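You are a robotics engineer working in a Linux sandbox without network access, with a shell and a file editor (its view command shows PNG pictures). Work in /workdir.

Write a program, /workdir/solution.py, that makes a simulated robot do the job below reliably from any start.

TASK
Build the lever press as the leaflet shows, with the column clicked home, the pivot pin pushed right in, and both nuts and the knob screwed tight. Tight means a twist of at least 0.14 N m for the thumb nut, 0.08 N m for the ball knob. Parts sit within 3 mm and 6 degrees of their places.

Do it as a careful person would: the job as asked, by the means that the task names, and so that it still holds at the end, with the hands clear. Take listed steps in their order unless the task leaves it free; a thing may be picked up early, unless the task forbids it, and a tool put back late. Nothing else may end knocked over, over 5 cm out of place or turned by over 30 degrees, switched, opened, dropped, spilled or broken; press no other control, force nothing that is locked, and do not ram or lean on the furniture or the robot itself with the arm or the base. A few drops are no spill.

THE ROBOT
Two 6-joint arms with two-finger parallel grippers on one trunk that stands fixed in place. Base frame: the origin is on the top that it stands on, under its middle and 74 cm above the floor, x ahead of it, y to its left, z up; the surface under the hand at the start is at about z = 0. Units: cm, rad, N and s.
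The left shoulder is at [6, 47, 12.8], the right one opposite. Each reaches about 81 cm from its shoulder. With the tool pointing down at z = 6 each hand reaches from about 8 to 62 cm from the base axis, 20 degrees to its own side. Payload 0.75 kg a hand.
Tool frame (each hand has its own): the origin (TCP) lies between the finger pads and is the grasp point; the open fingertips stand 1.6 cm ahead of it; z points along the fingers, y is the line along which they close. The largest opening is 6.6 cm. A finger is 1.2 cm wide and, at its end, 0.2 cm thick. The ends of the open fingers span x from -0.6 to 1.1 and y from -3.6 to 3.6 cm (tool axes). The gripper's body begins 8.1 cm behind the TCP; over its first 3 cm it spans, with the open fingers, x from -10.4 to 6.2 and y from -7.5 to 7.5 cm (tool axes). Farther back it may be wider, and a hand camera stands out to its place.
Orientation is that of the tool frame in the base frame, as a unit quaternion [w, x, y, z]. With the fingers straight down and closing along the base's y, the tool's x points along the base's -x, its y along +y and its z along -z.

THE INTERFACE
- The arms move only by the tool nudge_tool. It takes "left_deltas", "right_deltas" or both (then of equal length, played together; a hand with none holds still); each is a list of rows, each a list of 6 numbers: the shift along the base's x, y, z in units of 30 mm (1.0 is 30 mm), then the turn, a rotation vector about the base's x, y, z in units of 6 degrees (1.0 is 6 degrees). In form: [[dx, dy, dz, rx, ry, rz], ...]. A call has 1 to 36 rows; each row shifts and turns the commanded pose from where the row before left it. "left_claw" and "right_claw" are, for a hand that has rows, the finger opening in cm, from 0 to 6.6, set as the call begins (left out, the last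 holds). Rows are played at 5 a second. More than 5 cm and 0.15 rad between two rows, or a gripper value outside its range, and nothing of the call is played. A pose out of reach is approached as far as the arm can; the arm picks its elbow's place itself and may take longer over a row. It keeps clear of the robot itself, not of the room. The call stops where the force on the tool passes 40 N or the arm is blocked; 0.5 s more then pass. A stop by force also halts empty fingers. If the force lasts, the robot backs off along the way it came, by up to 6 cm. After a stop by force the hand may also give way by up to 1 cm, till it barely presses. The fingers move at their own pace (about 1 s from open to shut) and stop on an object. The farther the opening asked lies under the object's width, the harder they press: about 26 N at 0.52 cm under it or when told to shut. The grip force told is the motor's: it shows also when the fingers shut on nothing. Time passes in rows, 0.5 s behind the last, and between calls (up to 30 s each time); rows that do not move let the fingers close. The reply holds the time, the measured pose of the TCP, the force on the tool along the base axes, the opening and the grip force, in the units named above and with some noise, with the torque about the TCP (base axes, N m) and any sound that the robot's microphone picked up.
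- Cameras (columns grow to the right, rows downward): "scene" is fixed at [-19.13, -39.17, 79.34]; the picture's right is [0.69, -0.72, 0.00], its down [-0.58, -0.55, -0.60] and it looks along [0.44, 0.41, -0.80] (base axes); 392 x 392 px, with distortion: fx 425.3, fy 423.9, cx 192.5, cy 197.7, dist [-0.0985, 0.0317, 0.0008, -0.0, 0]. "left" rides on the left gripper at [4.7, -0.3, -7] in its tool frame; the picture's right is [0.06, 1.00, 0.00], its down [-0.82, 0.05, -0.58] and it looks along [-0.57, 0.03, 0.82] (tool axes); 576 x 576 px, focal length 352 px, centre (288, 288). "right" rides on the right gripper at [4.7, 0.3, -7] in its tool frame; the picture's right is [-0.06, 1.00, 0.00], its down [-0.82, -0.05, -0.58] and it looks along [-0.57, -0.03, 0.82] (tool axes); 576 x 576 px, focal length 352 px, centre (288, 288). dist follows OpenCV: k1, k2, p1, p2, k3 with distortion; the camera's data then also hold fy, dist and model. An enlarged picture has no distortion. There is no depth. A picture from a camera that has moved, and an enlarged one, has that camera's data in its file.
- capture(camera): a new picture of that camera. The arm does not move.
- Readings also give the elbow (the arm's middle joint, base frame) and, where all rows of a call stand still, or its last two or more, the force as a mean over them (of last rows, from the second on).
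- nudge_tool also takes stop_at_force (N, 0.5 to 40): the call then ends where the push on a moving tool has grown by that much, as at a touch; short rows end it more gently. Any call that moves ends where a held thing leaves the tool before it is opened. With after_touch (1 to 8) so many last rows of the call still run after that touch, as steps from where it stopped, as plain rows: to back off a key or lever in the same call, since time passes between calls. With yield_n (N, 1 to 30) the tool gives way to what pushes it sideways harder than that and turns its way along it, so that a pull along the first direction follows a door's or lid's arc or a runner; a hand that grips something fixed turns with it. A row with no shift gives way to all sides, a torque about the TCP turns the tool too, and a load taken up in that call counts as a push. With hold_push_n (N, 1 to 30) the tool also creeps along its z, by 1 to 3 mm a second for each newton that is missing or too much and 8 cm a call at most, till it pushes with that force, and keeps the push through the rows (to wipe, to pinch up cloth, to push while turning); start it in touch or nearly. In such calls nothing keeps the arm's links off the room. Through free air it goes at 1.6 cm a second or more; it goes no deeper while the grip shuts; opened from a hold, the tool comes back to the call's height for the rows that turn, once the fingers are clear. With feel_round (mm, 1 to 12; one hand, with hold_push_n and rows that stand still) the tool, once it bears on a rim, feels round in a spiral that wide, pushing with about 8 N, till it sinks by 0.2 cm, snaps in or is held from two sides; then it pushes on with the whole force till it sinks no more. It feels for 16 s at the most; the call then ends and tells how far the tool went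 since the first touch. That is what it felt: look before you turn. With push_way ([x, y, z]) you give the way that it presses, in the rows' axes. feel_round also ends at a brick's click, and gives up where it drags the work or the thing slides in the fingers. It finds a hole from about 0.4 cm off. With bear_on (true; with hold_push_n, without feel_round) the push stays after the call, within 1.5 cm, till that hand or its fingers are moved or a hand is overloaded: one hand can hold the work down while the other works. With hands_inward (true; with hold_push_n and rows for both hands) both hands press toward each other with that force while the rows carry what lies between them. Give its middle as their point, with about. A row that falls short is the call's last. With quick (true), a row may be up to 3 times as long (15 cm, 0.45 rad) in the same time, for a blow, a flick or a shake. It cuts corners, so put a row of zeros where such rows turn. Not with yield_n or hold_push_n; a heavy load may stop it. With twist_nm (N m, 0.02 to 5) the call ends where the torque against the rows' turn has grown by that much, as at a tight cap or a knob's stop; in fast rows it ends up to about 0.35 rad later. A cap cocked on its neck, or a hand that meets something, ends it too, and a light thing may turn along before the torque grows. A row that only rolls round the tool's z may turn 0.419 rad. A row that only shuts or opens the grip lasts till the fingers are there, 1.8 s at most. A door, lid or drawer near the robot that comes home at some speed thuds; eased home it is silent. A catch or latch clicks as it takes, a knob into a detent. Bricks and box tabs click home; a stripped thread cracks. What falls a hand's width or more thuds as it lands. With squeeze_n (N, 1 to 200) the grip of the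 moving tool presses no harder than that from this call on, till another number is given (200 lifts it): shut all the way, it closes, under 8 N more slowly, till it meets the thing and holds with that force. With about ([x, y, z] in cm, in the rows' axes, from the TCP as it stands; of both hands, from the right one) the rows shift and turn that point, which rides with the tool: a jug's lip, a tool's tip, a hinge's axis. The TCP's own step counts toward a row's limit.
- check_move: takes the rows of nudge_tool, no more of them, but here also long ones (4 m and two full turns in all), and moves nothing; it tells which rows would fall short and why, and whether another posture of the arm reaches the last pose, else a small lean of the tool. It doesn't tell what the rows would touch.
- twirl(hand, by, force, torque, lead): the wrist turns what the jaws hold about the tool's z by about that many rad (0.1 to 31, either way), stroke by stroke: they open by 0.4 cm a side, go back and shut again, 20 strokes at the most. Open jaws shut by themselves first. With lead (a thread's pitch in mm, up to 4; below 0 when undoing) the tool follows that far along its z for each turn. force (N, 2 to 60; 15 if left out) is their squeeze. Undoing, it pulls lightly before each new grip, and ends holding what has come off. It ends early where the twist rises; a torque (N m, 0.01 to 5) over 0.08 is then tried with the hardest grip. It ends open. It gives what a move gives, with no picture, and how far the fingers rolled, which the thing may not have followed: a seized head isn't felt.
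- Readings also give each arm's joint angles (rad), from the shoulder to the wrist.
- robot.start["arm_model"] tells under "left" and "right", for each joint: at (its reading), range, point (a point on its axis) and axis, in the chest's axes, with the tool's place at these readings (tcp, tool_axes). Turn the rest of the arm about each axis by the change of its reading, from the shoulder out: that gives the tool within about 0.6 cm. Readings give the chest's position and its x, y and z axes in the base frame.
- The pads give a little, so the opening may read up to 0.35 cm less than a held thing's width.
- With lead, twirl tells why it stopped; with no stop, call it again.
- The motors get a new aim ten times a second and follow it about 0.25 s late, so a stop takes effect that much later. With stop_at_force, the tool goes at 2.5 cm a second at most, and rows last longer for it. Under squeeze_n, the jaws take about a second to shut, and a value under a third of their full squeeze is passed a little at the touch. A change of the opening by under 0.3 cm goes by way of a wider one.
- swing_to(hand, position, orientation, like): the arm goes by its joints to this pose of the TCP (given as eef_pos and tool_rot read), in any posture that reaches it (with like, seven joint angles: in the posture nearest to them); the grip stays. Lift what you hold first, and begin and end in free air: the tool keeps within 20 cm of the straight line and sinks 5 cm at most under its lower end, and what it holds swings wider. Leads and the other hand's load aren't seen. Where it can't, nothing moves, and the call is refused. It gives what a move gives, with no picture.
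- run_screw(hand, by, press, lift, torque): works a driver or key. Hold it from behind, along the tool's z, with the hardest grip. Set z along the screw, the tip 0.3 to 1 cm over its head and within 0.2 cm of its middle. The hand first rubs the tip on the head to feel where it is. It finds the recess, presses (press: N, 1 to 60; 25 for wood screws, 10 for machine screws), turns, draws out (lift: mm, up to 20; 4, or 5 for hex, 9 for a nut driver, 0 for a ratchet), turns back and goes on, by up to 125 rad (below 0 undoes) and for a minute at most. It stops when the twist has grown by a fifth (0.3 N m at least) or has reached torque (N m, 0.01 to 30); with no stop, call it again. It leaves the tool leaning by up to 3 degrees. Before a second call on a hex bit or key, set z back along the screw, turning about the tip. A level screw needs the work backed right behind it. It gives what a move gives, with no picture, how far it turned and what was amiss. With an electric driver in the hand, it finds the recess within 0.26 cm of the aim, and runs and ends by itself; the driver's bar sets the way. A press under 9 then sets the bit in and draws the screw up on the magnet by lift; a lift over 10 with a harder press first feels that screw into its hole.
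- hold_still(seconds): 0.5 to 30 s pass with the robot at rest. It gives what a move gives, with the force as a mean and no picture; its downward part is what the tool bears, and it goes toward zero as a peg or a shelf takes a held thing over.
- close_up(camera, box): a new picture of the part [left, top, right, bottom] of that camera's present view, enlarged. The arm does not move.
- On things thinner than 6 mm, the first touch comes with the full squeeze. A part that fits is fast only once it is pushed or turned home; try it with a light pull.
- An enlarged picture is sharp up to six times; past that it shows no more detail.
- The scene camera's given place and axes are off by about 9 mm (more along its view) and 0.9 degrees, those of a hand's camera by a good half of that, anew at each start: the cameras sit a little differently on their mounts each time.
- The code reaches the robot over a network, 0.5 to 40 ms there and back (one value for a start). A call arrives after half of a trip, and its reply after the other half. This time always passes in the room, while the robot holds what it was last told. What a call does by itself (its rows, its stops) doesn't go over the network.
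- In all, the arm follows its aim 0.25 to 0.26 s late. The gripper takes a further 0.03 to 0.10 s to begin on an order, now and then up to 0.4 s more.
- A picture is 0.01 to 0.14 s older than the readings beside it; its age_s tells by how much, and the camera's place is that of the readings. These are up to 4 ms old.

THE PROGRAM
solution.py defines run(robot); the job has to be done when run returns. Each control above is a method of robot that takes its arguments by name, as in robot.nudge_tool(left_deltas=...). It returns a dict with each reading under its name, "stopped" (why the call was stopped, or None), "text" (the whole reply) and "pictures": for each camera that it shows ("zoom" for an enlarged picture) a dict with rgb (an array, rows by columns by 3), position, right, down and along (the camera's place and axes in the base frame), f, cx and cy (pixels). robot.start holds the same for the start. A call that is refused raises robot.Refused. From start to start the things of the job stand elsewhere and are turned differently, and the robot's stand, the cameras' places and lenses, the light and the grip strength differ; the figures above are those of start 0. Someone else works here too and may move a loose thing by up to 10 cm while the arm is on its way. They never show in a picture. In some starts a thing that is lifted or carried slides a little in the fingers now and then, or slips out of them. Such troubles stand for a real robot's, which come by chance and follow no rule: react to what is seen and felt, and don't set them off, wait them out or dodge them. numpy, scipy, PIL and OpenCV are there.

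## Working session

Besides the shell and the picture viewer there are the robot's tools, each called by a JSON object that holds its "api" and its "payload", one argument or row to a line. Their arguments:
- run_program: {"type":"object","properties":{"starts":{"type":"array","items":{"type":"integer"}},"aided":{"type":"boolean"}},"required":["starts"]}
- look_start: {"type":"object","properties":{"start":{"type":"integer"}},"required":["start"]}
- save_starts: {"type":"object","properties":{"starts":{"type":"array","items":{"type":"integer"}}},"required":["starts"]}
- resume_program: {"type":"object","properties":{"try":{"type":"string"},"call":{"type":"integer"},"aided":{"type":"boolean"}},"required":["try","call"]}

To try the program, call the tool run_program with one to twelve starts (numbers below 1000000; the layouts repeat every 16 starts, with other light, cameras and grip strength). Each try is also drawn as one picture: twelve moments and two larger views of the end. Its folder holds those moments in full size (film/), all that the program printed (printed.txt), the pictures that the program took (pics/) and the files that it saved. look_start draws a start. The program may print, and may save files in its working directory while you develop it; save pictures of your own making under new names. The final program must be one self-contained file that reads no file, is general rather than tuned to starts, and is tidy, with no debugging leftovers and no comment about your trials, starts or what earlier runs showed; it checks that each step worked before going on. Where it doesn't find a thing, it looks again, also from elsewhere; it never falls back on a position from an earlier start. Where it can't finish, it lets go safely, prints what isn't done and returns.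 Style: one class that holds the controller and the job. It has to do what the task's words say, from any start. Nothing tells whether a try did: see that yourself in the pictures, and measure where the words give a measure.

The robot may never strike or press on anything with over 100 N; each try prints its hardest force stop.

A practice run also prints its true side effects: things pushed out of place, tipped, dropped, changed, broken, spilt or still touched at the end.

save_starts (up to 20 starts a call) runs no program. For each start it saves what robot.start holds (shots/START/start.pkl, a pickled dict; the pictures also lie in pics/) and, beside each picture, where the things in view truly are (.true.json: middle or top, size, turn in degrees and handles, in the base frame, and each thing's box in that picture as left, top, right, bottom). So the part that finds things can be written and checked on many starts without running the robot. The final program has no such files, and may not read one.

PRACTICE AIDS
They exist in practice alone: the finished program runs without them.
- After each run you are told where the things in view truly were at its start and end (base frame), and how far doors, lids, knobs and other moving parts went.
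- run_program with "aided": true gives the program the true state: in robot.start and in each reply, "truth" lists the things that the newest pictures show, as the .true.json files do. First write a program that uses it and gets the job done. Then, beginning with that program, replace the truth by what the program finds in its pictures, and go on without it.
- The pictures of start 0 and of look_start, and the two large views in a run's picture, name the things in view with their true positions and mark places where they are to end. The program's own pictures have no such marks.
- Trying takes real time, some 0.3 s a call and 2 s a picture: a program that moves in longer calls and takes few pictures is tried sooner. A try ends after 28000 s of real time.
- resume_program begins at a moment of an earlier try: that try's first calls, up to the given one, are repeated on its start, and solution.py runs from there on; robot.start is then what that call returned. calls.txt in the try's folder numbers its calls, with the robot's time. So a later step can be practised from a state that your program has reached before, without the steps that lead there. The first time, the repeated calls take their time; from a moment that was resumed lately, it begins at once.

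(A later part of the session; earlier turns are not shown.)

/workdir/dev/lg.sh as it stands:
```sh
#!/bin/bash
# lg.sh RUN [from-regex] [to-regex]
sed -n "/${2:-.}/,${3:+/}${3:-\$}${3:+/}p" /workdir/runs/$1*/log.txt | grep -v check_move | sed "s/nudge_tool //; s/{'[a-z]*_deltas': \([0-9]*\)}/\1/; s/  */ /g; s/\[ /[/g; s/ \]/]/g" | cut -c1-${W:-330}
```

```bash
cd /workdir; cat dev/common.py dev/ed.py build.py dev/l.sh dev/s.sh; ls dev; ls runs | tail -15
```

```text
import pickle,time,traceback,sys
np.set_printoptions(precision=2,suppress=True,linewidth=200)
T0=time.time()
LOG=open('log.txt','w')
def log(*a): print(*a,file=LOG,flush=True)
class Spy:
    def __init__(s,r): s.r=r;s.start=r.start;s.Refused=r.Refused;s.n=0;s.truth={};s.seen={};s.rel={}
    def watch(s,t):
        n=NAMES[t['name']]
        if n=='nut': return
        L=s.seen.setdefault(n,[]);c=np.array(t['centre']);k=min(L,key=lambda k:norm(k[0]-c),default=None)
        held=any(a.load and a.load.name==n and norm(a.tool[:3,3]-c)<60 for a in s.b.arms)
        if k is None or n=='nut' and len(L)<2 and norm(k[0]-c)>1: return L.append([c,s.n,held,t['yaw']])
        if norm(k[0]-c)>.7 and not held and not k[2]: log('  MOVED',n,f'#{k[1]}..{s.n}',k[0],k[3],'->',c,t['yaw'],'tilt',t['tilt'],'tools',*[a.tool[:3,3].round() for a in s.b.arms])
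        k[:]=c,s.n,held,t['yaw']
    def held(s,r):
        for a in s.b.arms:
            L=[t for t in r.get('truth') or [] if a.load and NAMES.get(t['name'])==a.load.name]
            if not a.load: s.rel.pop(a.name,0)
            if not L or a.name+'_joint angles' not in r: continue
            T=tool_at(a,np.delete(r[a.name+'_joint angles'],2));t=min(L,key=lambda t:norm(T[:3,3]-t['centre']));rel=carry(inv(T),t['centre']);old=s.rel.get(a.name)
            if old is not None and norm(rel-old)>.7 and not a.exit.any(): log('  SLIP',a.load.name,f'#{s.n}',rel-old,'tool',T[:3,3].round(),'at',t['centre'],'tilt',t['tilt'],'w',r[a.name+'_width'])
            s.rel[a.name]=rel
    def __getattr__(s,name):
        def call(**k):
            r=getattr(s.r,name)(**k);s.n+=1;s.held(r)
            for t in r.get('truth') or []:
                if t['name'] in NAMES: s.watch(t)
            for t in r.get('truth') or []:
                if t['name'] in NAMES: s.truth[NAMES[t['name']]]=[u for u in r['truth'] if u['name']==t['name']]
            extra=[l for l in r.get('text','').split('\n') if l.strip() and ('short' in l or 'reach' in l or not l.startswith(('left','right','t:','chest','truth','stops so far')))]
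            if name=='check_move' and 'fall short' in r['text'] and 'other arm' not in r['text']: log('   CHECK',r['text'][:140].replace('\n',' | '))
            if name not in('capture','close_up','check_move'):
                h=k.get('hand') or ('left' if 'left_deltas' in k else 'right')
                log(f'   #{s.n} {name} {h[0]} t={r["t"]:.0f}',{a:(len(b) if 'deltas' in a else b) for a,b in k.items() if a not in('hand','position','orientation','like') and 'claw' not in a},np.array(r[h+'_eef_pos']),'F',np.array(r[h+'_wrist_force']),'w',r[h+'_width'],round(r[h+'_gripper_force']),*(['Tz',r[h+'_ft_torque'][2]] if 'twist_nm' in k else []),' | '.join(extra).replace('; the commanded pose is now the measured one',''))
            return r
        return call
def pack(o,memo):
    if id(o) in memo: return memo[id(o)]
    if isinstance(o,Bag):
        for n in KINDS:
            if o is KINDS[n]: return ('@kind',n)
            if o is SHAPES[n]: return ('@shape',n)
        d=memo[id(o)]={'@bag':1};d.update({k:pack(v,memo) for k,v in vars(o).items()});return d
    if isinstance(o,list): return [pack(v,memo) for v in o]
    if isinstance(o,dict): return {k:pack(v,memo) for k,v in o.items()}
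    return o
def unpack(o,memo):
    if id(o) in memo: return memo[id(o)]
    if isinstance(o,tuple) and len(o)==2 and isinstance(o[0],str) and o[0] in('@kind','@shape'): return (KINDS if o[0]=='@kind' else SHAPES)[o[1]]
    if isinstance(o,dict) and '@bag' in o:
        b=memo[id(o)]=Bag();vars(b).update({k:unpack(v,memo) for k,v in o.items() if k!='@bag'});return b
    if isinstance(o,list): return [unpack(v,memo) for v in o]
    if isinstance(o,dict): return {k:unpack(v,memo) for k,v in o.items()}
    return o
class Dev(PressBuilder):
    def __init__(s,r,run=None,tag=None):
        import glob
        if run is None: super().__init__(Spy(r));pickle.dump(dict(r.start),open('start.pkl','wb'))
        else:
            super().__init__(Bag(start=pickle.load(open('/workdir/shots/0/start.pkl','rb'))));s.robot=Spy(r);d=glob.glob(f'/workdir/runs/{run}*')[0];s.restore(f'{d}/ck_{tag}.pkl')
            s.robot.n=int([l for l in open(d+'/log.txt') if l.startswith(f'CHECKPOINT {tag} ')][-1].split()[-1])
        s.robot.b=s
    def look(s,arm):
        v=super().look(arm)
        with open('looks.pkl','ab') as f: pickle.dump(dict(n=s.robot.n,h=arm.name,st={k:x for k,x in s.reply.items() if k not in('pictures','text','truth')},truth=[t for L in s.robot.truth.values() for t in L]),f)
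        return v
    def note(s,view,thing=None,fit=None,*rest):
        if isinstance(view,str): return log('  ',view,*[x for x in(thing,fit,*rest) if x is not None])
        a=view.arm;held=a.load is thing
        ref=inv(a.mount)@a.hold if held else inv(view.eye)@rest[0] if rest else inv(view.eye)@thing.pose if thing.pose is not None else fit.pose
        d=twist_of(inv(ref)@fit.pose)
        log(f'  fit#{s.robot.n}',thing.name,'held' if held else '','%.2f len %.0f'%(fit.score,fit.length),d[:3],d[3:]/DEG)
        view.im=draw(view,thing.shape,fit.pose,s.screens(view,thing),getattr(view,'im',None),1,(0,255,255) if held else (255,0,255))
        view.n=getattr(view,'n',s.robot.n);im=view.im.copy();cv2.putText(im,str(view.n),(5,25),0,.8,(255,0,0),2)
        cv2.imwrite(f'v{view.n:04d}.jpg',im[...,::-1])
    def adopt(s,t,f):
        super().adopt(t,f);c=carry(t.pose,t.shape.middle)
        for k in sorted(s.robot.truth.get(t.name,[]),key=lambda k:norm(k['centre']-c))[:1]: log('   found truly',k['centre'],'yaw',k['yaw'],'tilt',k['tilt'],'believed tilt %.0f'%(np.arccos(np.clip(t.pose[2,2],-1,1))/DEG))
    def drop(s,arm,rng):
        h=rng.uniform(0,12);a=rng.uniform(0,2*PI);s.rise(arm,h);t=arm.load
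        p=[np.clip(j,LOWEST,HIGHEST) for j in straight_line(arm,arm.tool,frame([3*np.cos(a),3*np.sin(a),2])@arm.tool@turn(rng.normal(0,.15,3)),1.0)]
        arm.claw=6.6;s.drive(arm,p+p[-1:]*6,free=False);log('   DROP',t.name,arm.tool[:3,3]);raise Setback('test drop')
    def save(s,tag):
        pickle.dump(pack({k:v for k,v in vars(s).items() if k not in('robot','reply','body') and not callable(v)},{}),open(f'ck_{tag}.pkl','wb'));log('CHECKPOINT',tag,'real %.0f cpu %.0f'%(time.time()-T0,time.process_time()),s.robot.n)
    def restore(s,path):
        lens=[a.lens for a in s.arms];seats=[t.seat for t in s.things];vars(s).update(unpack(pickle.load(open(path,'rb')),{}))
        for t,q in zip(s.things,seats): t.seat=q
        for a,l in zip(s.arms,lens): a.lens=l
    def tell(s,*names):
        for n in names:
            for t in s.robot.truth.get(n,[]): log('  TRUTH',n,*[v for k,v in t.items() if k not in('name','size')])
    def true(s,t):
        """truth of a thing relative to the true base: centre offset from its place, yaw, tilt"""
        L=s.robot.truth.get(t.name);B=s.robot.truth.get('base')
        if not L or not B: return ''
        B=B[0];G=frame([*B['centre'][:2],0],rot(Z*B['yaw']*DEG));P=frame();u=t
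        while u.kind.host: P=u.seat@P;u=s.named[u.kind.host]
        want=carry(P,t.shape.middle);k=min(L,key=lambda k:norm(carry(inv(G),k['centre'])-want))
        return f"TRUE {carry(inv(G),k['centre'])-want} yaw {wrap(k['yaw']-B['yaw'],360):.0f} tilt {k['tilt']} z {k['foot_top_z']} base {B['centre'][:2]} {B['yaw']:.0f} {B['tilt']}"
def sub(f,a,b,n=1):
    f=f if '/' in f else __import__('glob').glob(f'/workdir/src/{f}*')[0]
    s=open(f).read(); assert s.count(a)>=1,(f,a); assert n==0 or s.count(a)==1,('many',f,a); open(f,'w').write(s.replace(a,b))
def meth(f,name,new):
    """replace a whole method/function"""
    import re
    f=__import__('glob').glob(f'/workdir/src/{f}*')[0];s=open(f).read()
    m=re.search(r'^( *)def '+name+r'\(.*\n(?:(?:\1 +.*)?\n)*',s,re.M);assert m,name
    old=m.group(0);tail=old[len(old.rstrip('\n')):]
    open(f,'w').write(s[:m.start()]+(new.strip('\n')+tail if new else '')+s[m.end():])
import glob,sys
src=''.join(open(f).read() for f in sorted(glob.glob('/workdir/src/*.py')))
if len(sys.argv)>1:
    src="import os\nos.environ['OMP_NUM_THREADS']=os.environ['OPENBLAS_NUM_THREADS']='1'\n"+src+'\n\n'+open('/workdir/dev/tr.py').read()+open('/workdir/dev/common.py').read()+'\nARGS='+repr(sys.argv[2:])+'\n'+open(f'/workdir/dev/{sys.argv[1]}.py').read()
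open('/workdir/solution.py','w').write(src)
#!/bin/bash
/workdir/dev/lg.sh "$@" | grep -v "^ #.* [0-9]* $" | grep -v "MOVED nut.* 3.1\]" | sed 's/base \[[^]]*\] [-0-9]* //g'
#!/bin/bash
for r in "$@"; do echo "## $(basename /workdir/runs/$r*)"; /workdir/dev/l.sh $r "CHECKPOINT survey" | grep -E "${G:-MOVED|SLIP|SETBACK|SLID|found|slid|stopped|thud|crack|Error|CHECKPOINT end|refused}" | cut -c1-${W:-190} | head -${N:-30}; done
__pycache__
arms.py
br.py
cal1.py
cal2.py
cal3.py
common.py
ctl1.py
ctl2.py
ctl3.py
ctl4.py
ctl5.py
ctl6.py
ctl7.py
drop.py
ed.py
full.py
gaps.sh
guard2.py
l.sh
lay.py
layouts.py
lg.sh
lib0.py
m1.py
m2.py
map.py
metro.py
off.py
par.json
pl.py
pm.py
probe.py
rs.py
s.sh
sheet.py
st.py
sv.py
t1.py
t2.py
t3.py
t4.py
t_ctl.py
t_ctl2.py
tr.py
vs.py
vz.py
052_start11
052_start2
052_start6
052_start7
053_start16
053_start18
053_start20
053_start22
053_start24
053_start25
053_start26
053_start27
053_start29
053_start30
053_start31
```

```bash
cd /workdir; cat src/c_vision.py
```

```text
# ---------------------------------------------------------------- fitting models to pictures

def lens_of(picture):
    return Bag(f=picture["f"], centre=np.array([picture["cx"], picture["cy"]]) - 0.5, size=np.array(np.shape(picture["rgb"])[1::-1]))


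@lru_cache(maxsize=10)
def blurred(view, sigma):
    """The smoothed brightness and colour channels in which edges are sought."""
    logs = cv2.LUT(view.rgb, np.log(np.arange(20, 276, dtype=np.float32)))
    return cv2.GaussianBlur(cv2.transform(logs, np.array([[0.3, 0.5, 0.2], [0.8, -0.8, 0], [0.3, 0.3, -0.6]])), (0, 0), sigma)


def project(view, points):
    return view.centre + view.f * points[..., :2] / np.maximum(points[..., 2:], 0.1)


def rays(view, pixels):
    flat = (np.asarray(pixels, float) - view.centre) / view.f
    return np.concatenate([flat, np.ones_like(flat[..., :1])], -1)


def sample(image, pixels):
    pixels = np.asarray(pixels, np.float32)
    return cv2.remap(image, pixels[..., 0], pixels[..., 1], cv2.INTER_LINEAR, borderMode=cv2.BORDER_REPLICATE)


def screened(points, screens):
    """Which points (camera frame) lie behind one of the screens, each a shape with its pose."""
    result = np.zeros(len(points), bool)
    ways = unit(points)
    for shape, pose in screens:
        middle = carry(pose, shape.middle)
        near = ~result & (norm(np.cross(ways, middle), axis=1) < shape.radius)
        if near.any():
            back = inv(pose)
            result[near] = hides(shape, carry(back, points[near]), back[:3, 3])
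    return result


def outline(view, shape, pose, screens=(), most=500):
    """The model's edge points that show in the picture, with their directions and weights."""
    eye = inv(pose)[:3, 3]
    if shape.ball:
        middle, radius = shape.ball
        way, distance = unit(eye - middle), norm(eye - middle)
        ring = lathe(0, 0, (0, 1), sides=72) @ rot(swing(Z, way)).T
        points = middle + way * radius ** 2 / distance + ring * radius * np.sqrt(max(1 - (radius / distance) ** 2, 0.01))
        along, weight, rim = np.cross(way, ring), np.full(72, radius * PI / 36), np.ones(72, bool)
        keep = points[:, 2] > 0
    else:
        edges = shape.edges
        rim = ((eye - edges[:, :3]) * edges[:, 6:9]).sum(1) * ((eye - edges[:, :3]) * edges[:, 9:12]).sum(1) < 0
        points, along, weight = edges[:, :3], edges[:, 3:6], np.where(rim, 1, edges[:, 15]) * edges[:, 16]
        keep = weight > 0
        screens = [(shape, pose), *screens]
    seen = carry(pose, points)
    pixels = project(view, seen)
    keep = np.flatnonzero(keep & (seen[:, 2] > 1) & ((pixels > 3) & (pixels < view.size - 4)).all(1))
    stride = len(keep) // (2 * most) + 1
    keep = keep[::stride]
    keep = keep[~screened(seen[keep], screens)]
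    slant = norm(np.cross(unit(points[keep] - eye), along[keep]), axis=1)
    return Bag(points=points[keep], along=along[keep], weight=weight[keep] * slant * stride, rim=rim[keep])


def trace(view, line, pose):
    """Pixels and normals of an outline, and how a twist of the model moves it along the normals."""
    points, along = carry(pose, line.points), line.along @ pose[:3, :3].T
    flat = points[:, :2] / points[:, 2:]
    normals = unit(along[:, :2] - flat * along[:, 2:])[:, ::-1] * [1, -1]
    shift = np.column_stack([normals, -(normals * flat).sum(1)]) * view.f / points[:, 2:] @ pose[:3, :3]
    return project(view, points), normals, np.hstack([shift, np.cross(line.points, shift)])


def saturate(contrast):
    return contrast ** 2 / (contrast ** 2 + 0.035 ** 2) * (0.7 + 0.3 * contrast / (contrast + 0.15))


def edge_candidates(view, pixels, normals, reach, sigma):
    """Offsets and strengths of the best edges along each normal."""
    offsets = np.arange(-reach - 2, reach + 3, dtype=float)
    lines = pixels[:, None] + offsets[:, None] * normals[:, None]
    beside = normals[:, None, ::-1] * [1, -1] * sigma * 1.5
    profile = sum(sample(blurred(view, sigma), lines + k * beside) for k in (-1, 0, 1)) / 3
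    slope = norm(profile[:, 2:] - profile[:, :-2], axis=2) * 1.25 * np.hypot(sigma, 1)
    before, here, after = slope[:, :-2], slope[:, 1:-1], slope[:, 2:]
    peak = np.where((here > before) & (here >= after), here, 0)
    place = offsets[2:-2] + np.clip(0.5 * (after - before) / np.maximum(2 * here - before - after, 1e-9), -0.5, 0.5)
    best = np.argsort(-peak, axis=1)[:, :5]
    return np.take_along_axis(place, best, 1), saturate(np.take_along_axis(peak, best, 1))


def edge_maps(view, low, high, shrink):
    """Edge strength in eight directions over a window of the picture, one cell per `shrink` pixels."""
    grid = np.stack(np.meshgrid(np.arange(low[0] - 1, high[0] + 1), np.arange(low[1] - 1, high[1] + 1)), -1) * shrink
    sigma = round(0.3 + 0.45 * shrink, 1)
    patch = sample(blurred(view, sigma), grid)
    gain = 1.25 * np.hypot(sigma, 1) / shrink
    dx, dy = (patch[1:-1, 2:] - patch[1:-1, :-2]) * gain, (patch[2:, 1:-1] - patch[:-2, 1:-1]) * gain
    xx, xy, yy = (dx * dx).sum(2), (dx * dy).sum(2), (dy * dy).sum(2)
    strength = saturate(np.sqrt(xx + yy))
    maps = []
    for angle in np.arange(8) * PI / 8:
        c, s = np.cos(angle), np.sin(angle)
        maps.append(strength * (((c * c * xx + 2 * c * s * xy + s * s * yy) / (xx + yy + 1e-9)) ** 4 - 0.15))
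    return np.array(maps, np.float32)


def slide(view, shape, poses, reach, screens=(), count=3):
    """Slides each pose's outline over the picture by up to `reach` cm and returns the best matches."""
    distance = carry(poses[0], shape.middle)[2]
    scale = view.f / distance
    shrink = max(1, round(max(scale * reach / 24, scale * shape.radius / 70)))
    cells = int(scale * reach / shrink) + 1
    traces = []
    for pose in poses:
        line = outline(view, shape, pose, screens, 130)
        if len(line.points) > 8:
            pixels, normals, _ = trace(view, line, pose)
            bins = np.round(np.arctan2(normals[:, 1], normals[:, 0]) * 8 / PI).astype(int) % 8
            traces.append((pose, np.round(pixels / shrink).astype(int), bins, line.weight / line.weight.sum()))
    if not traces:
        return []
    every = np.vstack([t[1] for t in traces])
    low = every.min(0) - cells
    maps = edge_maps(view, low, every.max(0) + cells + 1, shrink)
    windows = np.lib.stride_tricks.sliding_window_view(maps, (2 * cells + 1,) * 2, (1, 2))
    found = []
    for pose, pixels, bins, weight in traces:
        corner = pixels - cells - low
        score = np.tensordot(weight.astype(np.float32), windows[bins, corner[:, 1], corner[:, 0]], 1)
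        peaks = np.argwhere(score == cv2.dilate(score, np.ones((5, 5))))
        middle = carry(pose, shape.middle)
        for row, column in peaks[np.argsort(-score[tuple(peaks.T)])[:count]]:
            offset = np.array([column - cells, row - cells, 0]) * shrink * middle[2] / view.f
            found.append((score[row, column], frame(offset) @ pose))
    return [pose for _, pose in sorted(found, key=lambda f: -f[0])[:count]]


def snap(view, shape, pose, spread, screens=(), reach=0.3, anchor=None):
    """Pulls a model onto the edges within `reach` cm; `spread` (sigmas or a covariance) ties it to `anchor`."""
    anchor = pose if anchor is None else anchor
    spread = np.asarray(spread, float)
    tie = np.linalg.inv(spread) if spread.ndim == 2 else np.diag(spread ** -2)
    scale = view.f / max(carry(pose, shape.middle)[2], 3)
    fine = np.hypot(0.6, 0.012 * scale)
    widths = np.geomspace(max(reach * scale / 2, 1.5 * fine), fine, 9)
    for stage in (widths[:3], widths[3:6], widths[6:]):
        line = outline(view, shape, pose, screens)
        if len(line.points) < 8:
            return Bag(pose=pose, information=np.zeros((6, 6)), score=0.0, length=0.0)
        pixels, normals, jacobian = trace(view, line, pose)
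        places, strengths = edge_candidates(view, pixels, normals, int(2.5 * stage[0]) + 2, 1.6 if scale > 70 else 0.8)
        base, change = twist_of(inv(anchor) @ pose), np.zeros(6)
        for width in np.repeat(stage, 3):
            odds = strengths * np.exp(-0.5 * ((places - (jacobian @ change)[:, None]) / width) ** 2)
            share = odds * strengths / (odds.sum(1, keepdims=True) + 0.1) * line.weight[:, None] * 2 / (width * fine)
            information = jacobian.T * share.sum(1) @ jacobian
            change = np.linalg.solve(information + tie, jacobian.T @ (share * places).sum(1) - tie @ base)
        pose = pose @ step(change)
    miss = places - (jacobian @ change)[:, None]
    odds = strengths * np.exp(-0.5 * (miss / (1.5 * fine)) ** 2)
    return Bag(pose=pose, information=information, score=odds.max(1) @ line.weight / line.weight.sum(),
               length=line.weight.sum(), checked=False)


def tempered(fit):
    """A fit's information, allowing for small faults of the model."""
    eye = inv(fit.pose)[:3, 3]
    faults = np.diag([0.02] * 3 + [0.006] * 3) ** 2
    faults[:3, :3] += np.outer(eye, eye) * 0.008 ** 2
    return np.linalg.solve(np.eye(6) + fit.information @ faults, fit.information)


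def level_spread(pose, shift, spin, lean=0.0):
    """The covariance of a thing that may slide and spin on the level, and lean."""
    up = np.outer(pose[2, :3], pose[2, :3])
    return np.block([[(np.eye(3) - up) * shift ** 2 + up * (0.01 + 8 * lean) ** 2, 0 * up],
                     [0 * up, np.eye(3) * (0.002 + lean) ** 2 + up * spin ** 2]])


def along_ray(pose, point, eye, height):
    """Shifts a pose along the line of sight until one of its points is at that height."""
    way = carry(pose, point) - eye
    return frame(way * ((height - eye[2]) / min(way[2], -0.1) - 1)) @ pose


def grounded(shape, pose, down, eye):
    """The nearest pose that rests on the table and looks the same from the eye."""
    axes = rot(swing(pose[:3, :3] @ down, -Z)) @ pose[:3, :3]
    level = frame(carry(pose, shape.middle) - axes @ shape.middle, axes)
    return along_ray(level, shape.middle, eye, ((shape.corners - shape.middle) @ down).max())


def half_turned(shape, pose):
    middle = carry(pose, shape.middle)
    return frame(middle, rot(Z * PI)) @ frame(-middle) @ pose


def flat_side(balls):
    """The way that the knob's flat faces, given views with the ball's middle in each: where its dark hole shows,
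    or where a cap is missing from its outline. If neither shows, the knob stands on it."""
    ways = unit(np.random.default_rng(0).normal(size=(4000, 3)))
    score = np.zeros(len(ways))
    for view, middle in balls:
        local, light = ways @ view.eye[:3, :3], blurred(view, 0.8)[..., 0]
        facing, across = -local @ unit(middle), unit(np.cross(local, middle))
        ring = lathe(0, 0, (0, 1), sides=12)[:, :2] @ np.stack([across, np.cross(local, across)], 1)
        hole, face = (sample(light, project(view, middle + 1.22 * local[:, None] + radius * ring)) for radius in (0.3, 0.62))
        score += (facing > 0.25) * (np.clip(np.quantile(face, 0.25, axis=1) - hole.mean(1), -0.1, 0.6) - 0.12)
        within, cap, beyond = sample(light, project(view, middle + local[:, None] * [[1.1], [1.35], [1.65]])).T
        score += (abs(facing - 0.08) < 0.2) * np.clip(0.3 * (abs(cap - within) - abs(cap - beyond)) - 0.05, -0.2, 0.2)
    return unit(ways[np.argsort(score)[-3:]].sum(0)) if score.max() > 0.13 else -Z


def silhouettes(view, bodies):
    """A mask of the bodies, which are given in the camera's frame."""
    mask = np.zeros(view.size[::-1], np.uint8)
    for shape, pose in bodies:
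        for solid in shape.solids:
            points = carry(pose, solid)
            front, behind = points[points[:, 2] > 1], points[points[:, 2] <= 1]
            if len(front):
                cuts = [front + (point - front) * (front[:, 2:] - 1) / (front[:, 2:] - point[2]) for point in behind]
                cv2.fillConvexPoly(mask, cv2.convexHull(project(view, np.vstack([front, *cuts])).astype(np.int32)), 1)
    return mask


def coloured(values, colour):
    """Which channel values, taken relative to the table's, have that colour."""
    depth, hue = norm(values[..., 1:], axis=-1), np.arctan2(values[..., 2], values[..., 1]) / DEG % 360
    if colour == "steel":
        return depth < 0.15
    if colour == "dark":
        return (depth < 0.17) & (values[..., 0] < -0.3)
    low, high, least = {"red": (5, 36, 0.2), "wood": (46, 64, 0.18), "yellow": (62, 88, 0.22),
                        "green": (155, 200, 0.1), "blue": (225, 262, 0.17)}[colour]
    return (hue > low) & (hue < high) & (depth > least)


def blobs(view, table, colour, free):
    """Middles and areas (pixels) of the patches of that colour within a mask; grey things show by their edges."""
    values = blurred(view, 0.8) - table
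    mask = coloured(values, colour) & free
    if colour in ("steel", "dark"):
        sharp = abs(values[..., 0] - cv2.GaussianBlur(values[..., 0], (0, 0), 2.0))
        edgy = ((cv2.GaussianBlur(sharp, (0, 0), 1.0) > 0.016) & free).astype(np.uint8)
        mask &= cv2.morphologyEx(edgy, cv2.MORPH_CLOSE, np.ones((21, 21))) > 0
    mask = cv2.morphologyEx(mask.astype(np.uint8), cv2.MORPH_CLOSE, np.ones((5, 5)))
    _, _, stats, middles = cv2.connectedComponentsWithStats(mask)
    return middles[1:], stats[1:, cv2.CC_STAT_AREA]
```

```bash
cd /workdir; cat dev/lg.sh dev/full.py dev/off.py dev/vs.py dev/vz.py; for s in 16 27; do echo "### $s"; dev/l.sh 053_start$s "===== lever" "CHECKPOINT lever" | cut -c1-200 | head -90; done
```

```text
#!/bin/bash
# lg.sh RUN [from-regex] [to-regex]
sed -n "/${2:-.}/,${3:+/}${3:-\$}${3:+/}p" /workdir/runs/$1*/log.txt | grep -v check_move | sed "s/nudge_tool //; s/{'[a-z]*_deltas': \([0-9]*\)}/\1/; s/  */ /g; s/\[ /[/g; s/ \]/]/g" | cut -c1-${W:-330}
def run(robot):
    if not ARGS: b=Dev(robot);b.survey();b.save('survey')
    else: b=Dev(robot,*ARGS[0].split(':'))
    try: b.build()
    except Exception: log(traceback.format_exc());print('CRASH')
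    b.save('end')
import os,sys,glob,pickle,time
os.environ['OMP_NUM_THREADS']=os.environ['OPENBLAS_NUM_THREADS']='1'
sys.path.insert(0,'/workdir/dev')
from sheet import sheet,gam,dec
SRC=''.join(open(f).read() for f in sorted(glob.glob('/workdir/src/*.py')))+'\n'+open('/workdir/dev/tr.py').read()
open('/workdir/tmp/all.py','w').write(SRC);exec(compile(SRC,'/workdir/tmp/all.py','exec'))
np.set_printoptions(precision=2,suppress=True,linewidth=200)
def offline(s):
    D=pickle.load(open(f'/workdir/data/sv/{s}.pkl','rb'))
    R=Bag(start=pickle.load(open(f'/workdir/shots/{s%16}/start.pkl','rb')));b=PressBuilder(R);V=[]
    for d in D:
        R.capture=lambda camera:dict(text='',pictures={camera:dec(d['pic'])})
        b.read(d['st']);V.append(b.look(b.arms[d['h']=='right']))
    return b,V,all_truth(D)
def err(t,T,G):
    e=min((twist_of(inv(p)@G@t.pose) for n,p in T if n==t.name),key=lambda e:norm(e[:2]),default=np.full(6,np.nan))
    return norm(e[:2]),wrap(e[5],2*PI/t.kind.turns)/DEG if t.kind.turns else 0
def solved(s):
    b,V,T=offline(s);it=iter(V);b.look=lambda a:next(it);b.drive=b.aim_at=lambda *a,**k:None;b.survey();return b,V,T
def ck(run,tag):
    import __main__;cwd=os.getcwd();os.chdir('/workdir/tmp');exec(open('/workdir/dev/common.py').read(),vars(__main__));os.chdir(cwd)
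    b=__main__.Dev(Bag(start=None,Refused=KeyError),run,tag);b.allowed=b.set_claw=lambda *a,**k:True;return b
def looks(run):
    import json
    d=glob.glob(f'/workdir/runs/{run}*')[0];L=[]
    with open(d+'/looks.pkl','rb') as f:
        while True:
            try: L.append(pickle.load(f))
            except EOFError: break
    F=sorted((f for f in glob.glob(d+'/pics/*.png') if not os.path.basename(f).startswith('000')),key=lambda f:int(os.path.basename(f).split('_')[0]))
    for l,f in zip(L,F): l['f']=f;assert l['h'] in f
    return d,L
def relook(b,l):
    import json
    p=json.load(open(l['f'][:-3]+'json'));p['rgb']=cv2.imread(l['f'])[...,::-1].copy();old=b.robot
    b.robot=Bag(capture=lambda camera:dict(text='',pictures={camera:p}));b.read(l['st']);v=PressBuilder.look(b,b.arms[l['h']=='right']);b.robot=old;v.n=l['n'];return v
def resurvey(run,note=None):
    d,L=looks(run);b=PressBuilder(Bag(start=pickle.load(open(d+'/start.pkl','rb')),Refused=KeyError));it=iter(L);V=[]
    def look(a): V.append(relook(b,next(it)));return V[-1]
    b.look=look;b.drive=b.aim_at=lambda *a,**k:None;b.allowed=b.set_claw=lambda *a,**k:True
    if note: b.note=note
    b.survey();return b,V,all_truth(L[:len(V)]+[b.robot.start])
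import sys,glob;sys.path.insert(0,'/workdir/dev')
from sheet import *
d=sorted(glob.glob(f'/workdir/runs/{sys.argv[1]}*'))[-1];lo,hi=int(sys.argv[2]),int(sys.argv[3])
F=[f for f in sorted(glob.glob(d+'/v*.jpg')) if lo<=int(f[-8:-4])<=hi]
n=int(sys.argv[4]) if len(sys.argv)>4 else min(len(F),3)
sheet([cv2.imread(f)[...,::-1] for f in F],'/workdir/tmp/a.png',n,int(sys.argv[5]) if len(sys.argv)>5 else min(576,1500//n))
# vz.py RUN n1 n2 ... : zoomed crops of overlays round the drawn points
import sys,glob;sys.path.insert(0,'/workdir/dev')
from sheet import *
d=sorted(glob.glob(f'/workdir/runs/{sys.argv[1]}*'))[-1];L=[]
for n in sys.argv[2:]:
    im=cv2.imread(f'{d}/v{int(n):04d}.jpg')[...,::-1].astype(int)
    m=((im[...,2]>200)&(abs(im[...,0]-im[...,1])>90));ys,xs=np.nonzero(m)
    c=np.array([xs.min()+xs.max(),ys.min()+ys.max()])/2;r=max(np.ptp(xs),np.ptp(ys))*.65+15
    L.append(cv2.resize(cv2.getRectSubPix(im.astype(np.uint8),(int(2*r),)*2,tuple(c)),(480,480),interpolation=cv2.INTER_CUBIC))
sheet(L,'/workdir/tmp/a.png',min(len(L),3),480)
### 16
 ===== lever right 3.3 (0, -8) False False
 fit#952 lever 0.78 len 36 [-0.06 -0.13 -0.01] [-0.61 -0.06 0.14]
 fit#955 lever 0.83 len 26 [0.08 0.02 -0.03] [0. -0.01 -0.03]
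 fit#959 lever 0.81 len 24 [0.09 -0. 0.01] [0.01 -0.02 0.06]
 took [0.01 -0.07 -0.18] 1.16
 fit#962 lever held 0.82 len 23 [0.1 -0. 0.06] [0.33 0.53 -0.03]
 fit#966 lever held 0.82 len 23 [-0.02 0. 0.03] [-0.17 0.24 -0.09]
 fit#966 head 0.73 len 50 [-0.05 -0.03 0.13] [0.34 1.04 1.32]
 fit#969 lever held 0.80 len 23 [0.01 -0. 0.04] [0.05 0.35 0.05]
 fit#969 head 0.79 len 10 [-0.02 0.02 -0.06] [-0.21 -0.1 -0.96]
 settled [0.04 -0.02 2.27] TRUE [0.53 0.04 2.1] yaw 0 tilt 5 z [18.4, 22.6] 0
 entered [0.02 0.06 1.34] TRUE [0.53 0.04 1.2] yaw 0 tilt 5 z [17.5, 21.7] 0
 entered [0.02 0.06 1.34] TRUE [0.53 0.04 1.2] yaw 0 tilt 5 z [17.5, 21.7] 0
 fit#973 lever held 0.79 len 23 [0. 0. 0.03] [-0.04 0.22 -0.03]
 entered [0.02 0.07 1.37] TRUE [0.53 0.04 1.2] yaw 0 tilt 5 z [17.5, 21.7] 0
 left [-0.04 0.01 0.01] TRUE [0.39 0.07 -0.] yaw 0 tilt 4 z [16.3, 20.5] 0
 hook [0.12 0.01 0.36 0.01 0.05 -0.] TRUE [-0.06 0.02 -0.] yaw 0 tilt 3 z [16.5, 20.4] 0
 #976 r t=1193 4 [24.01 1.83 18.96] F [-4.9 -14.4 -9.9] w 1.16 29 stopped in row 4 (right hand): the force on the tool passed its limit at 40 N (the readings are from after the stop)
 hook [0.11 -0.06 0.41 0.01 0.04 -0.] TRUE [-0. -0.07 0.2] yaw 0 tilt 3 z [16.6, 20.5] 0
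 fit#984 head 0.71 len 57 [-0.12 0.1 0.18] [0.23 1.02 -1.02]
 fit#984 lever 0.75 len 35 [0.4 -0.07 0.21] [-0.99 4.2 -0.69]
 fit#987 head 0.78 len 56 [-0.03 -0.11 0.12] [-0.13 1.25 -0.18]
 fit#987 lever 0.73 len 35 [0.37 0.08 0.23] [0.07 3.86 -0.5]
 gap [0.41 0.38] TRUE [0.53 0.04 -0.1] yaw -1 tilt 5 z [16.1, 20.5] 0
 SETBACK the lever is not home
 ===== lever left 4.6 (0, 0) False False
 fit#1000 lever 0.83 len 40 [0.17 0.08 -0.16] [0.16 0.22 -0.25]
 fit#1003 lever 0.83 len 25 [0.05 -0.03 -0.01] [-0.03 0.09 0.08]
 fit#1007 lever 0.85 len 24 [0.04 -0.01 0.03] [-0.02 0.11 -0.01]
 took [-0.12 -0.06 0.25] 1.14
 fit#1010 lever held 0.87 len 38 [0.09 -0.04 0.17] [-0.17 1.49 0.8]
 fit#1013 lever held 0.84 len 26 [-0.02 0. -0.04] [-0.07 -0.33 -0.07]
 fit#1013 head 0.71 len 51 [-0.04 0.11 0.07] [0.14 1.38 0.02]
 fit#1016 lever held 0.82 len 26 [-0. -0.01 0.07] [0.07 0.49 0.03]
 fit#1016 head 0.77 len 14 [0.01 0.01 0.07] [0.11 0. -0.02]
 settled [-0.02 -0.01 2.37] TRUE [0.53 0.04 2.3] yaw 0 tilt 5 z [18.5, 22.9] 0
 entered [-0.11 -0.07 1.62] TRUE [0.39 0.07 1.5] yaw 0 tilt 5 z [17.8, 22.1] 0
 entered [-0.11 -0.07 1.62] TRUE [0.39 0.07 1.5] yaw 0 tilt 5 z [17.8, 22.1] 0
 fit#1024 lever held 0.83 len 26 [0.01 0.01 -0.] [-0.01 0.01 -0.09]
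 entered [-0.11 -0.07 1.62] TRUE [0.39 0.07 1.5] yaw 0 tilt 5 z [17.8, 22.1] 0
 left [-0.08 -0.03 -0.13] TRUE [0.39 0.07 -0.1] yaw 0 tilt 5 z [16.2, 20.5] 0
 hook [0.2 -0.04 0.25 -0. 0.07 0.] TRUE [0.08 -0.01 -0.] yaw 0 tilt 5 z [16.3, 20.5] 0
 hook [0.18 -0.12 0.19 0. 0.06 0.] TRUE [0.14 -0.1 -0.] yaw 0 tilt 4 z [16.3, 20.4] 0
 fit#1034 head 0.73 len 50 [-0.04 -0.15 0.05] [0.03 0.8 0.54]
 fit#1034 lever 0.72 len 34 [-0.09 -0.07 -0.05] [-0.91 0.78 -0.94]
 gap [0.09] TRUE [0.08 -0.01 -0.1] yaw 0 tilt 1 z [16.5, 20.0] 0
CHECKPOINT lever real 1100 cpu 88 1034
### 27
 ===== lever right 4.9 (0, 0) False False
 fit#796 lever 0.85 len 44 [0.01 -0.08 0.06] [-0.38 0.29 -0.3]
 fit#799 lever 0.83 len 41 [0.06 -0.04 -0.] [0.04 0.1 0.11]
 fit#805 lever 0.81 len 25 [0.09 -0.02 -0.04] [0.09 -0.07 0.05]
 took [-0.1 0.11 -0.07] 1.14
 fit#808 lever held 0.87 len 37 [0.1 -0.03 -0.07] [-0.29 -0.13 0.]
 fit#811 lever held 0.84 len 25 [-0.03 0.03 0.07] [0.45 0.36 -0.12]
 fit#811 head 0.72 len 52 [0.02 -0. 0.17] [0.35 0.84 1.04]
 fit#814 lever held 0.83 len 25 [-0.01 -0.01 -0.05] [0.24 -0.33 0.16]
 fit#814 head 0.78 len 16 [-0.02 -0.02 -0.14] [-0.34 0.07 -0.6]
 settled [0.01 0.02 2.3] TRUE [0.68 0.05 2.1] yaw 1 tilt 5 z [18.4, 22.7] 0
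 entered [-0.05 0.06 1.17] TRUE [0.77 0.08 0.9] yaw 1 tilt 16 z [16.0, 22.6] 0
 entered [-0.05 0.06 1.17] TRUE [0.77 0.08 0.9] yaw 1 tilt 16 z [16.0, 22.6] 0
 SLID TRUE [0.77 0.08 0.9] yaw 1 tilt 16 z [16.0, 22.6] 0
 fit#818 lever held 0.81 len 33 [-0.6 0.01 0.91] [-0.72 12.89 -0.26]
 entered [-0.22 -0.44 2.13] TRUE [0.77 0.08 0.9] yaw 1 tilt 16 z [16.0, 22.6] 0
 fit#822 lever held 0.81 len 22 [0.08 -0.01 -0.07] [-0.13 -1.18 0.09]
 fit#822 head 0.76 len 42 [-0.11 0.06 0.07] [0.11 0.92 -0.81]
 fit#825 lever held 0.77 len 22 [-0.02 -0.01 -0.06] [0.1 -0.34 0.14]
 fit#825 head 0.73 len 11 [0.01 -0. -0.05] [0.06 0.06 -0.13]
 settled [-0.02 -0.05 2.36] TRUE [0.99 0.05 2.2] yaw 1 tilt 5 z [18.4, 22.7] 0
 entered [-0.02 0.05 1.27] TRUE [1.09 0.08 1.1] yaw 1 tilt 6 z [17.2, 21.8] 0
 entered [-0.02 0.05 1.27] TRUE [1.09 0.08 1.1] yaw 1 tilt 6 z [17.2, 21.8] 0
 fit#831 lever held 0.78 len 22 [0.15 0.01 0.09] [0.43 0.58 0.12]
 entered [0.02 0.2 1.34] TRUE [1.09 0.08 1.1] yaw 1 tilt 6 z [17.1, 21.8] 0
 left [-0.03 0.04 -0.05] TRUE [0.9 0.02 -0.1] yaw 1 tilt 5 z [16.1, 20.5] 0
 hook [0.01 0.03 0.27 -0. 0.06 0.] TRUE [0.36 0.05 -0.1] yaw 1 tilt 5 z [16.1, 20.5] 0
 hook [-0.24 0.05 0.35 -0.01 0.05 0.01] TRUE [0.14 0.07 -0.] yaw 1 tilt 5 z [16.3, 20.5] 0
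 hook [-0.31 0.06 0.35 -0.01 0.04 0.01] TRUE [0.01 0.14 0.1] yaw 1 tilt 4 z [16.4, 20.5] 0
 MOVED lever #836..837 [25.3 -11.5 18.5] 72.0 -> [28.9 -5.5 7.7] 87.0 tilt 71 tools [22. 38. 27.] [25. -12. 19.]
 fit#842 head 0.78 len 57 [-0.08 0.02 0.1] [-0.19 0.95 0.1]
 fit#842 lever 0.11 len 36 [0.12 0.02 -0.15] [-0.26 1.06 -1.06]
 fit#845 head 0.78 len 54 [-0.06 -0.14 0.19] [0.07 1.18 0.1]
 fit#845 lever 0.03 len 40 [0.2 -0.08 -0.09] [-0.07 0.53 -1.79]
 fit#848 head 0.78 len 47 [0.02 0.06 0.04] [-0.04 0.65 -0.05]
 fit#848 lever 0.10 len 39 [-0.26 0.05 -0.06] [-0.96 0.44 1.62]
 gap [inf inf inf] TRUE [6.86 -1.31 -10.7] yaw 16 tilt 71 z [1.1, 14.4] 0
 SETBACK the lever is not home
 examined base 0.66 [25.02 -12.66 1.9] [0. 0. 1.]
 fit#870 base 0.73 len 72 [-0.23 -0.02 -0.07] [0.18 -0.22 -0.53]
 fit#870 base 0.54 len 64 [-0.27 -0.38 -0.07] [-0.18 -0.14 -0.82]
 fit#870 base 0.75 len 61 [-0.2 -0.13 0.02] [0.66 -0.41 -0.02]
 found base 0.66 [25.02 -12.66 1.9] [0. 0. 1.]
 found truly [25.1, -12.5, 1.9] yaw 71.0 tilt 0 believed tilt 0
 fit#873 head 0.77 len 57 [-0.17 0.07 0.11] [-0.17 0.93 0.02]
 fit#873 lever 0.11 len 36 [0.16 0.02 -0.15] [-0.2 1.09 -1.18]
 fit#876 head 0.77 len 56 [-0.08 -0.1 0.14] [0.06 1.29 0.03]
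 fit#876 lever 0.03 len 40 [-0.23 -0.08 -0.1] [-0.09 -0.12 0.46]
 fit#879 head 0.78 len 47 [0.02 0.04 0.05] [-0.01 0.71 -0.13]
 fit#879 lever 0.10 len 39 [-0.25 0.03 -0.07] [-1.57 0.58 1.56]
 gap [inf inf inf] TRUE [6.86 -1.31 -10.7] yaw 16 tilt 71 z [1.1, 14.4] 0
 examined lever 0.07 [31.79 -15.84 2.11] [-0. -0. 1.]
 leaning lever 0.07 [31.79 -15.84 2.11] [-0. -0. 1.]
 fit#920 lever 0.07 len 49 [-0.19 0.48 0.4] [0.7 0.06 -5.07]
 fit#920 lever 0.04 len 45 [0.54 0.51 0.09] [0.11 -0.43 -0.46]
 fit#920 lever 0.05 len 32 [0.87 0.2 -0.28] [0.24 -0.45 2.99]
 examined lever 0.06 [32.45 -12.29 3.47] [-0. -0. 1.]
 leaning lever 0.3 [39.21 -9.4 5.74] [-0.82 0.31 0.48]
 fit#943 lever 0.06 len 40 [-0.89 -1.69 0.04] [-1.7 0.25 0.58]
 fit#943 lever 0.60 len 32 [-0.4 0.02 -0.17] [0.08 -0.28 0.]
 fit#943 lever 0.23 len 44 [-1.3 0.58 -0.04] [-5.79 3.86 4.02]
 SETBACK the lever is nowhere to be seen
 examined base 0.64 [25.01 -12.66 1.9] [0. 0. 1.]
 fit#1002 base 0.73 len 72 [-0.23 -0.03 -0.06] [0.21 -0.18 -0.49]
 fit#1002 base 0.56 len 64 [-0.27 -0.35 -0.02] [0.07 -0.14 -0.55]
 fit#1002 base 0.68 len 58 [-0.3 -0.43 -0.29] [-0.52 0.01 -0.41]
 found base 0.64 [25.01 -12.66 1.9] [0. 0. 1.]
 found truly [25.1, -12.5, 1.9] yaw 71.0 tilt 0 believed tilt 0
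 fit#1005 head 0.77 len 57 [-0.15 0.03 0.11] [-0.17 0.91 0.1]
 fit#1005 lever 0.12 len 37 [0.17 0.02 -0.15] [-0.17 0.97 -0.77]
 fit#1008 head 0.77 len 55 [-0.06 -0.11 0.15] [-0.01 1.14 0.02]
 fit#1008 lever 0.05 len 43 [0.82 -0. 0.25] [0.91 3.36 0.04]
 fit#1011 head 0.79 len 47 [0.01 0.03 0.05] [-0.07 0.6 0.04]
 fit#1011 lever 0.10 len 41 [0.2 0.04 0.23] [-0.27 4.59 1.99]
 gap [inf inf inf] TRUE [6.86 -1.31 -10.7] yaw 16 tilt 71 z [1.1, 14.4] 0
 examined lever 0.15 [34.16 -5.29 1.84] [-0. -1. 0.]
 leaning lever 0.38 [3.58 4.41 6.27] [0.92 -0.32 -0.23]
 fit#1042 lever 0.40 len 40 [1.32 -0.02 -1.33] [0.28 -1.82 -0.23]
 examined lever 0.08 [31.47 -14.81 2.96] [-0. -0. 1.]
 leaning lever 0.08 [31.47 -14.81 2.96] [-0. -0. 1.]
 fit#1068 lever 0.08 len 52 [-0.72 1.08 -0.39] [0.78 -0.06 -3.39]
 fit#1068 lever 0.04 len 46 [-0.68 -0.17 0.31] [0.11 0.56 1.63]
 fit#1068 lever 0.08 len 26 [0.26 -0.96 -0.41] [-0.78 -0.17 4.9]
 examined lever 0.14 [30.94 -8.09 4.29] [-0. 0. 1.]
 leaning lever 0.36 [47.53 -14.04 4.37] [-0.52 -0.32 -0.79]
 fit#1091 lever 0.02 len 8 [-0.15 -0.16 0.24] [-1.57 -1.13 -2.53]
 fit#1091 lever 0.64 len 23 [-0.23 -0.01 0.01] [-0.09 -0.03 -0.05]
 SETBACK the lever is nowhere to be seen
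 examined base 0.65 [25.02 -12.65 1.9] [0. 0. 1.]
 fit#1149 base 0.72 len 73 [-0.25 -0.03 -0.06] [0.17 -0.28 -0.58]
```

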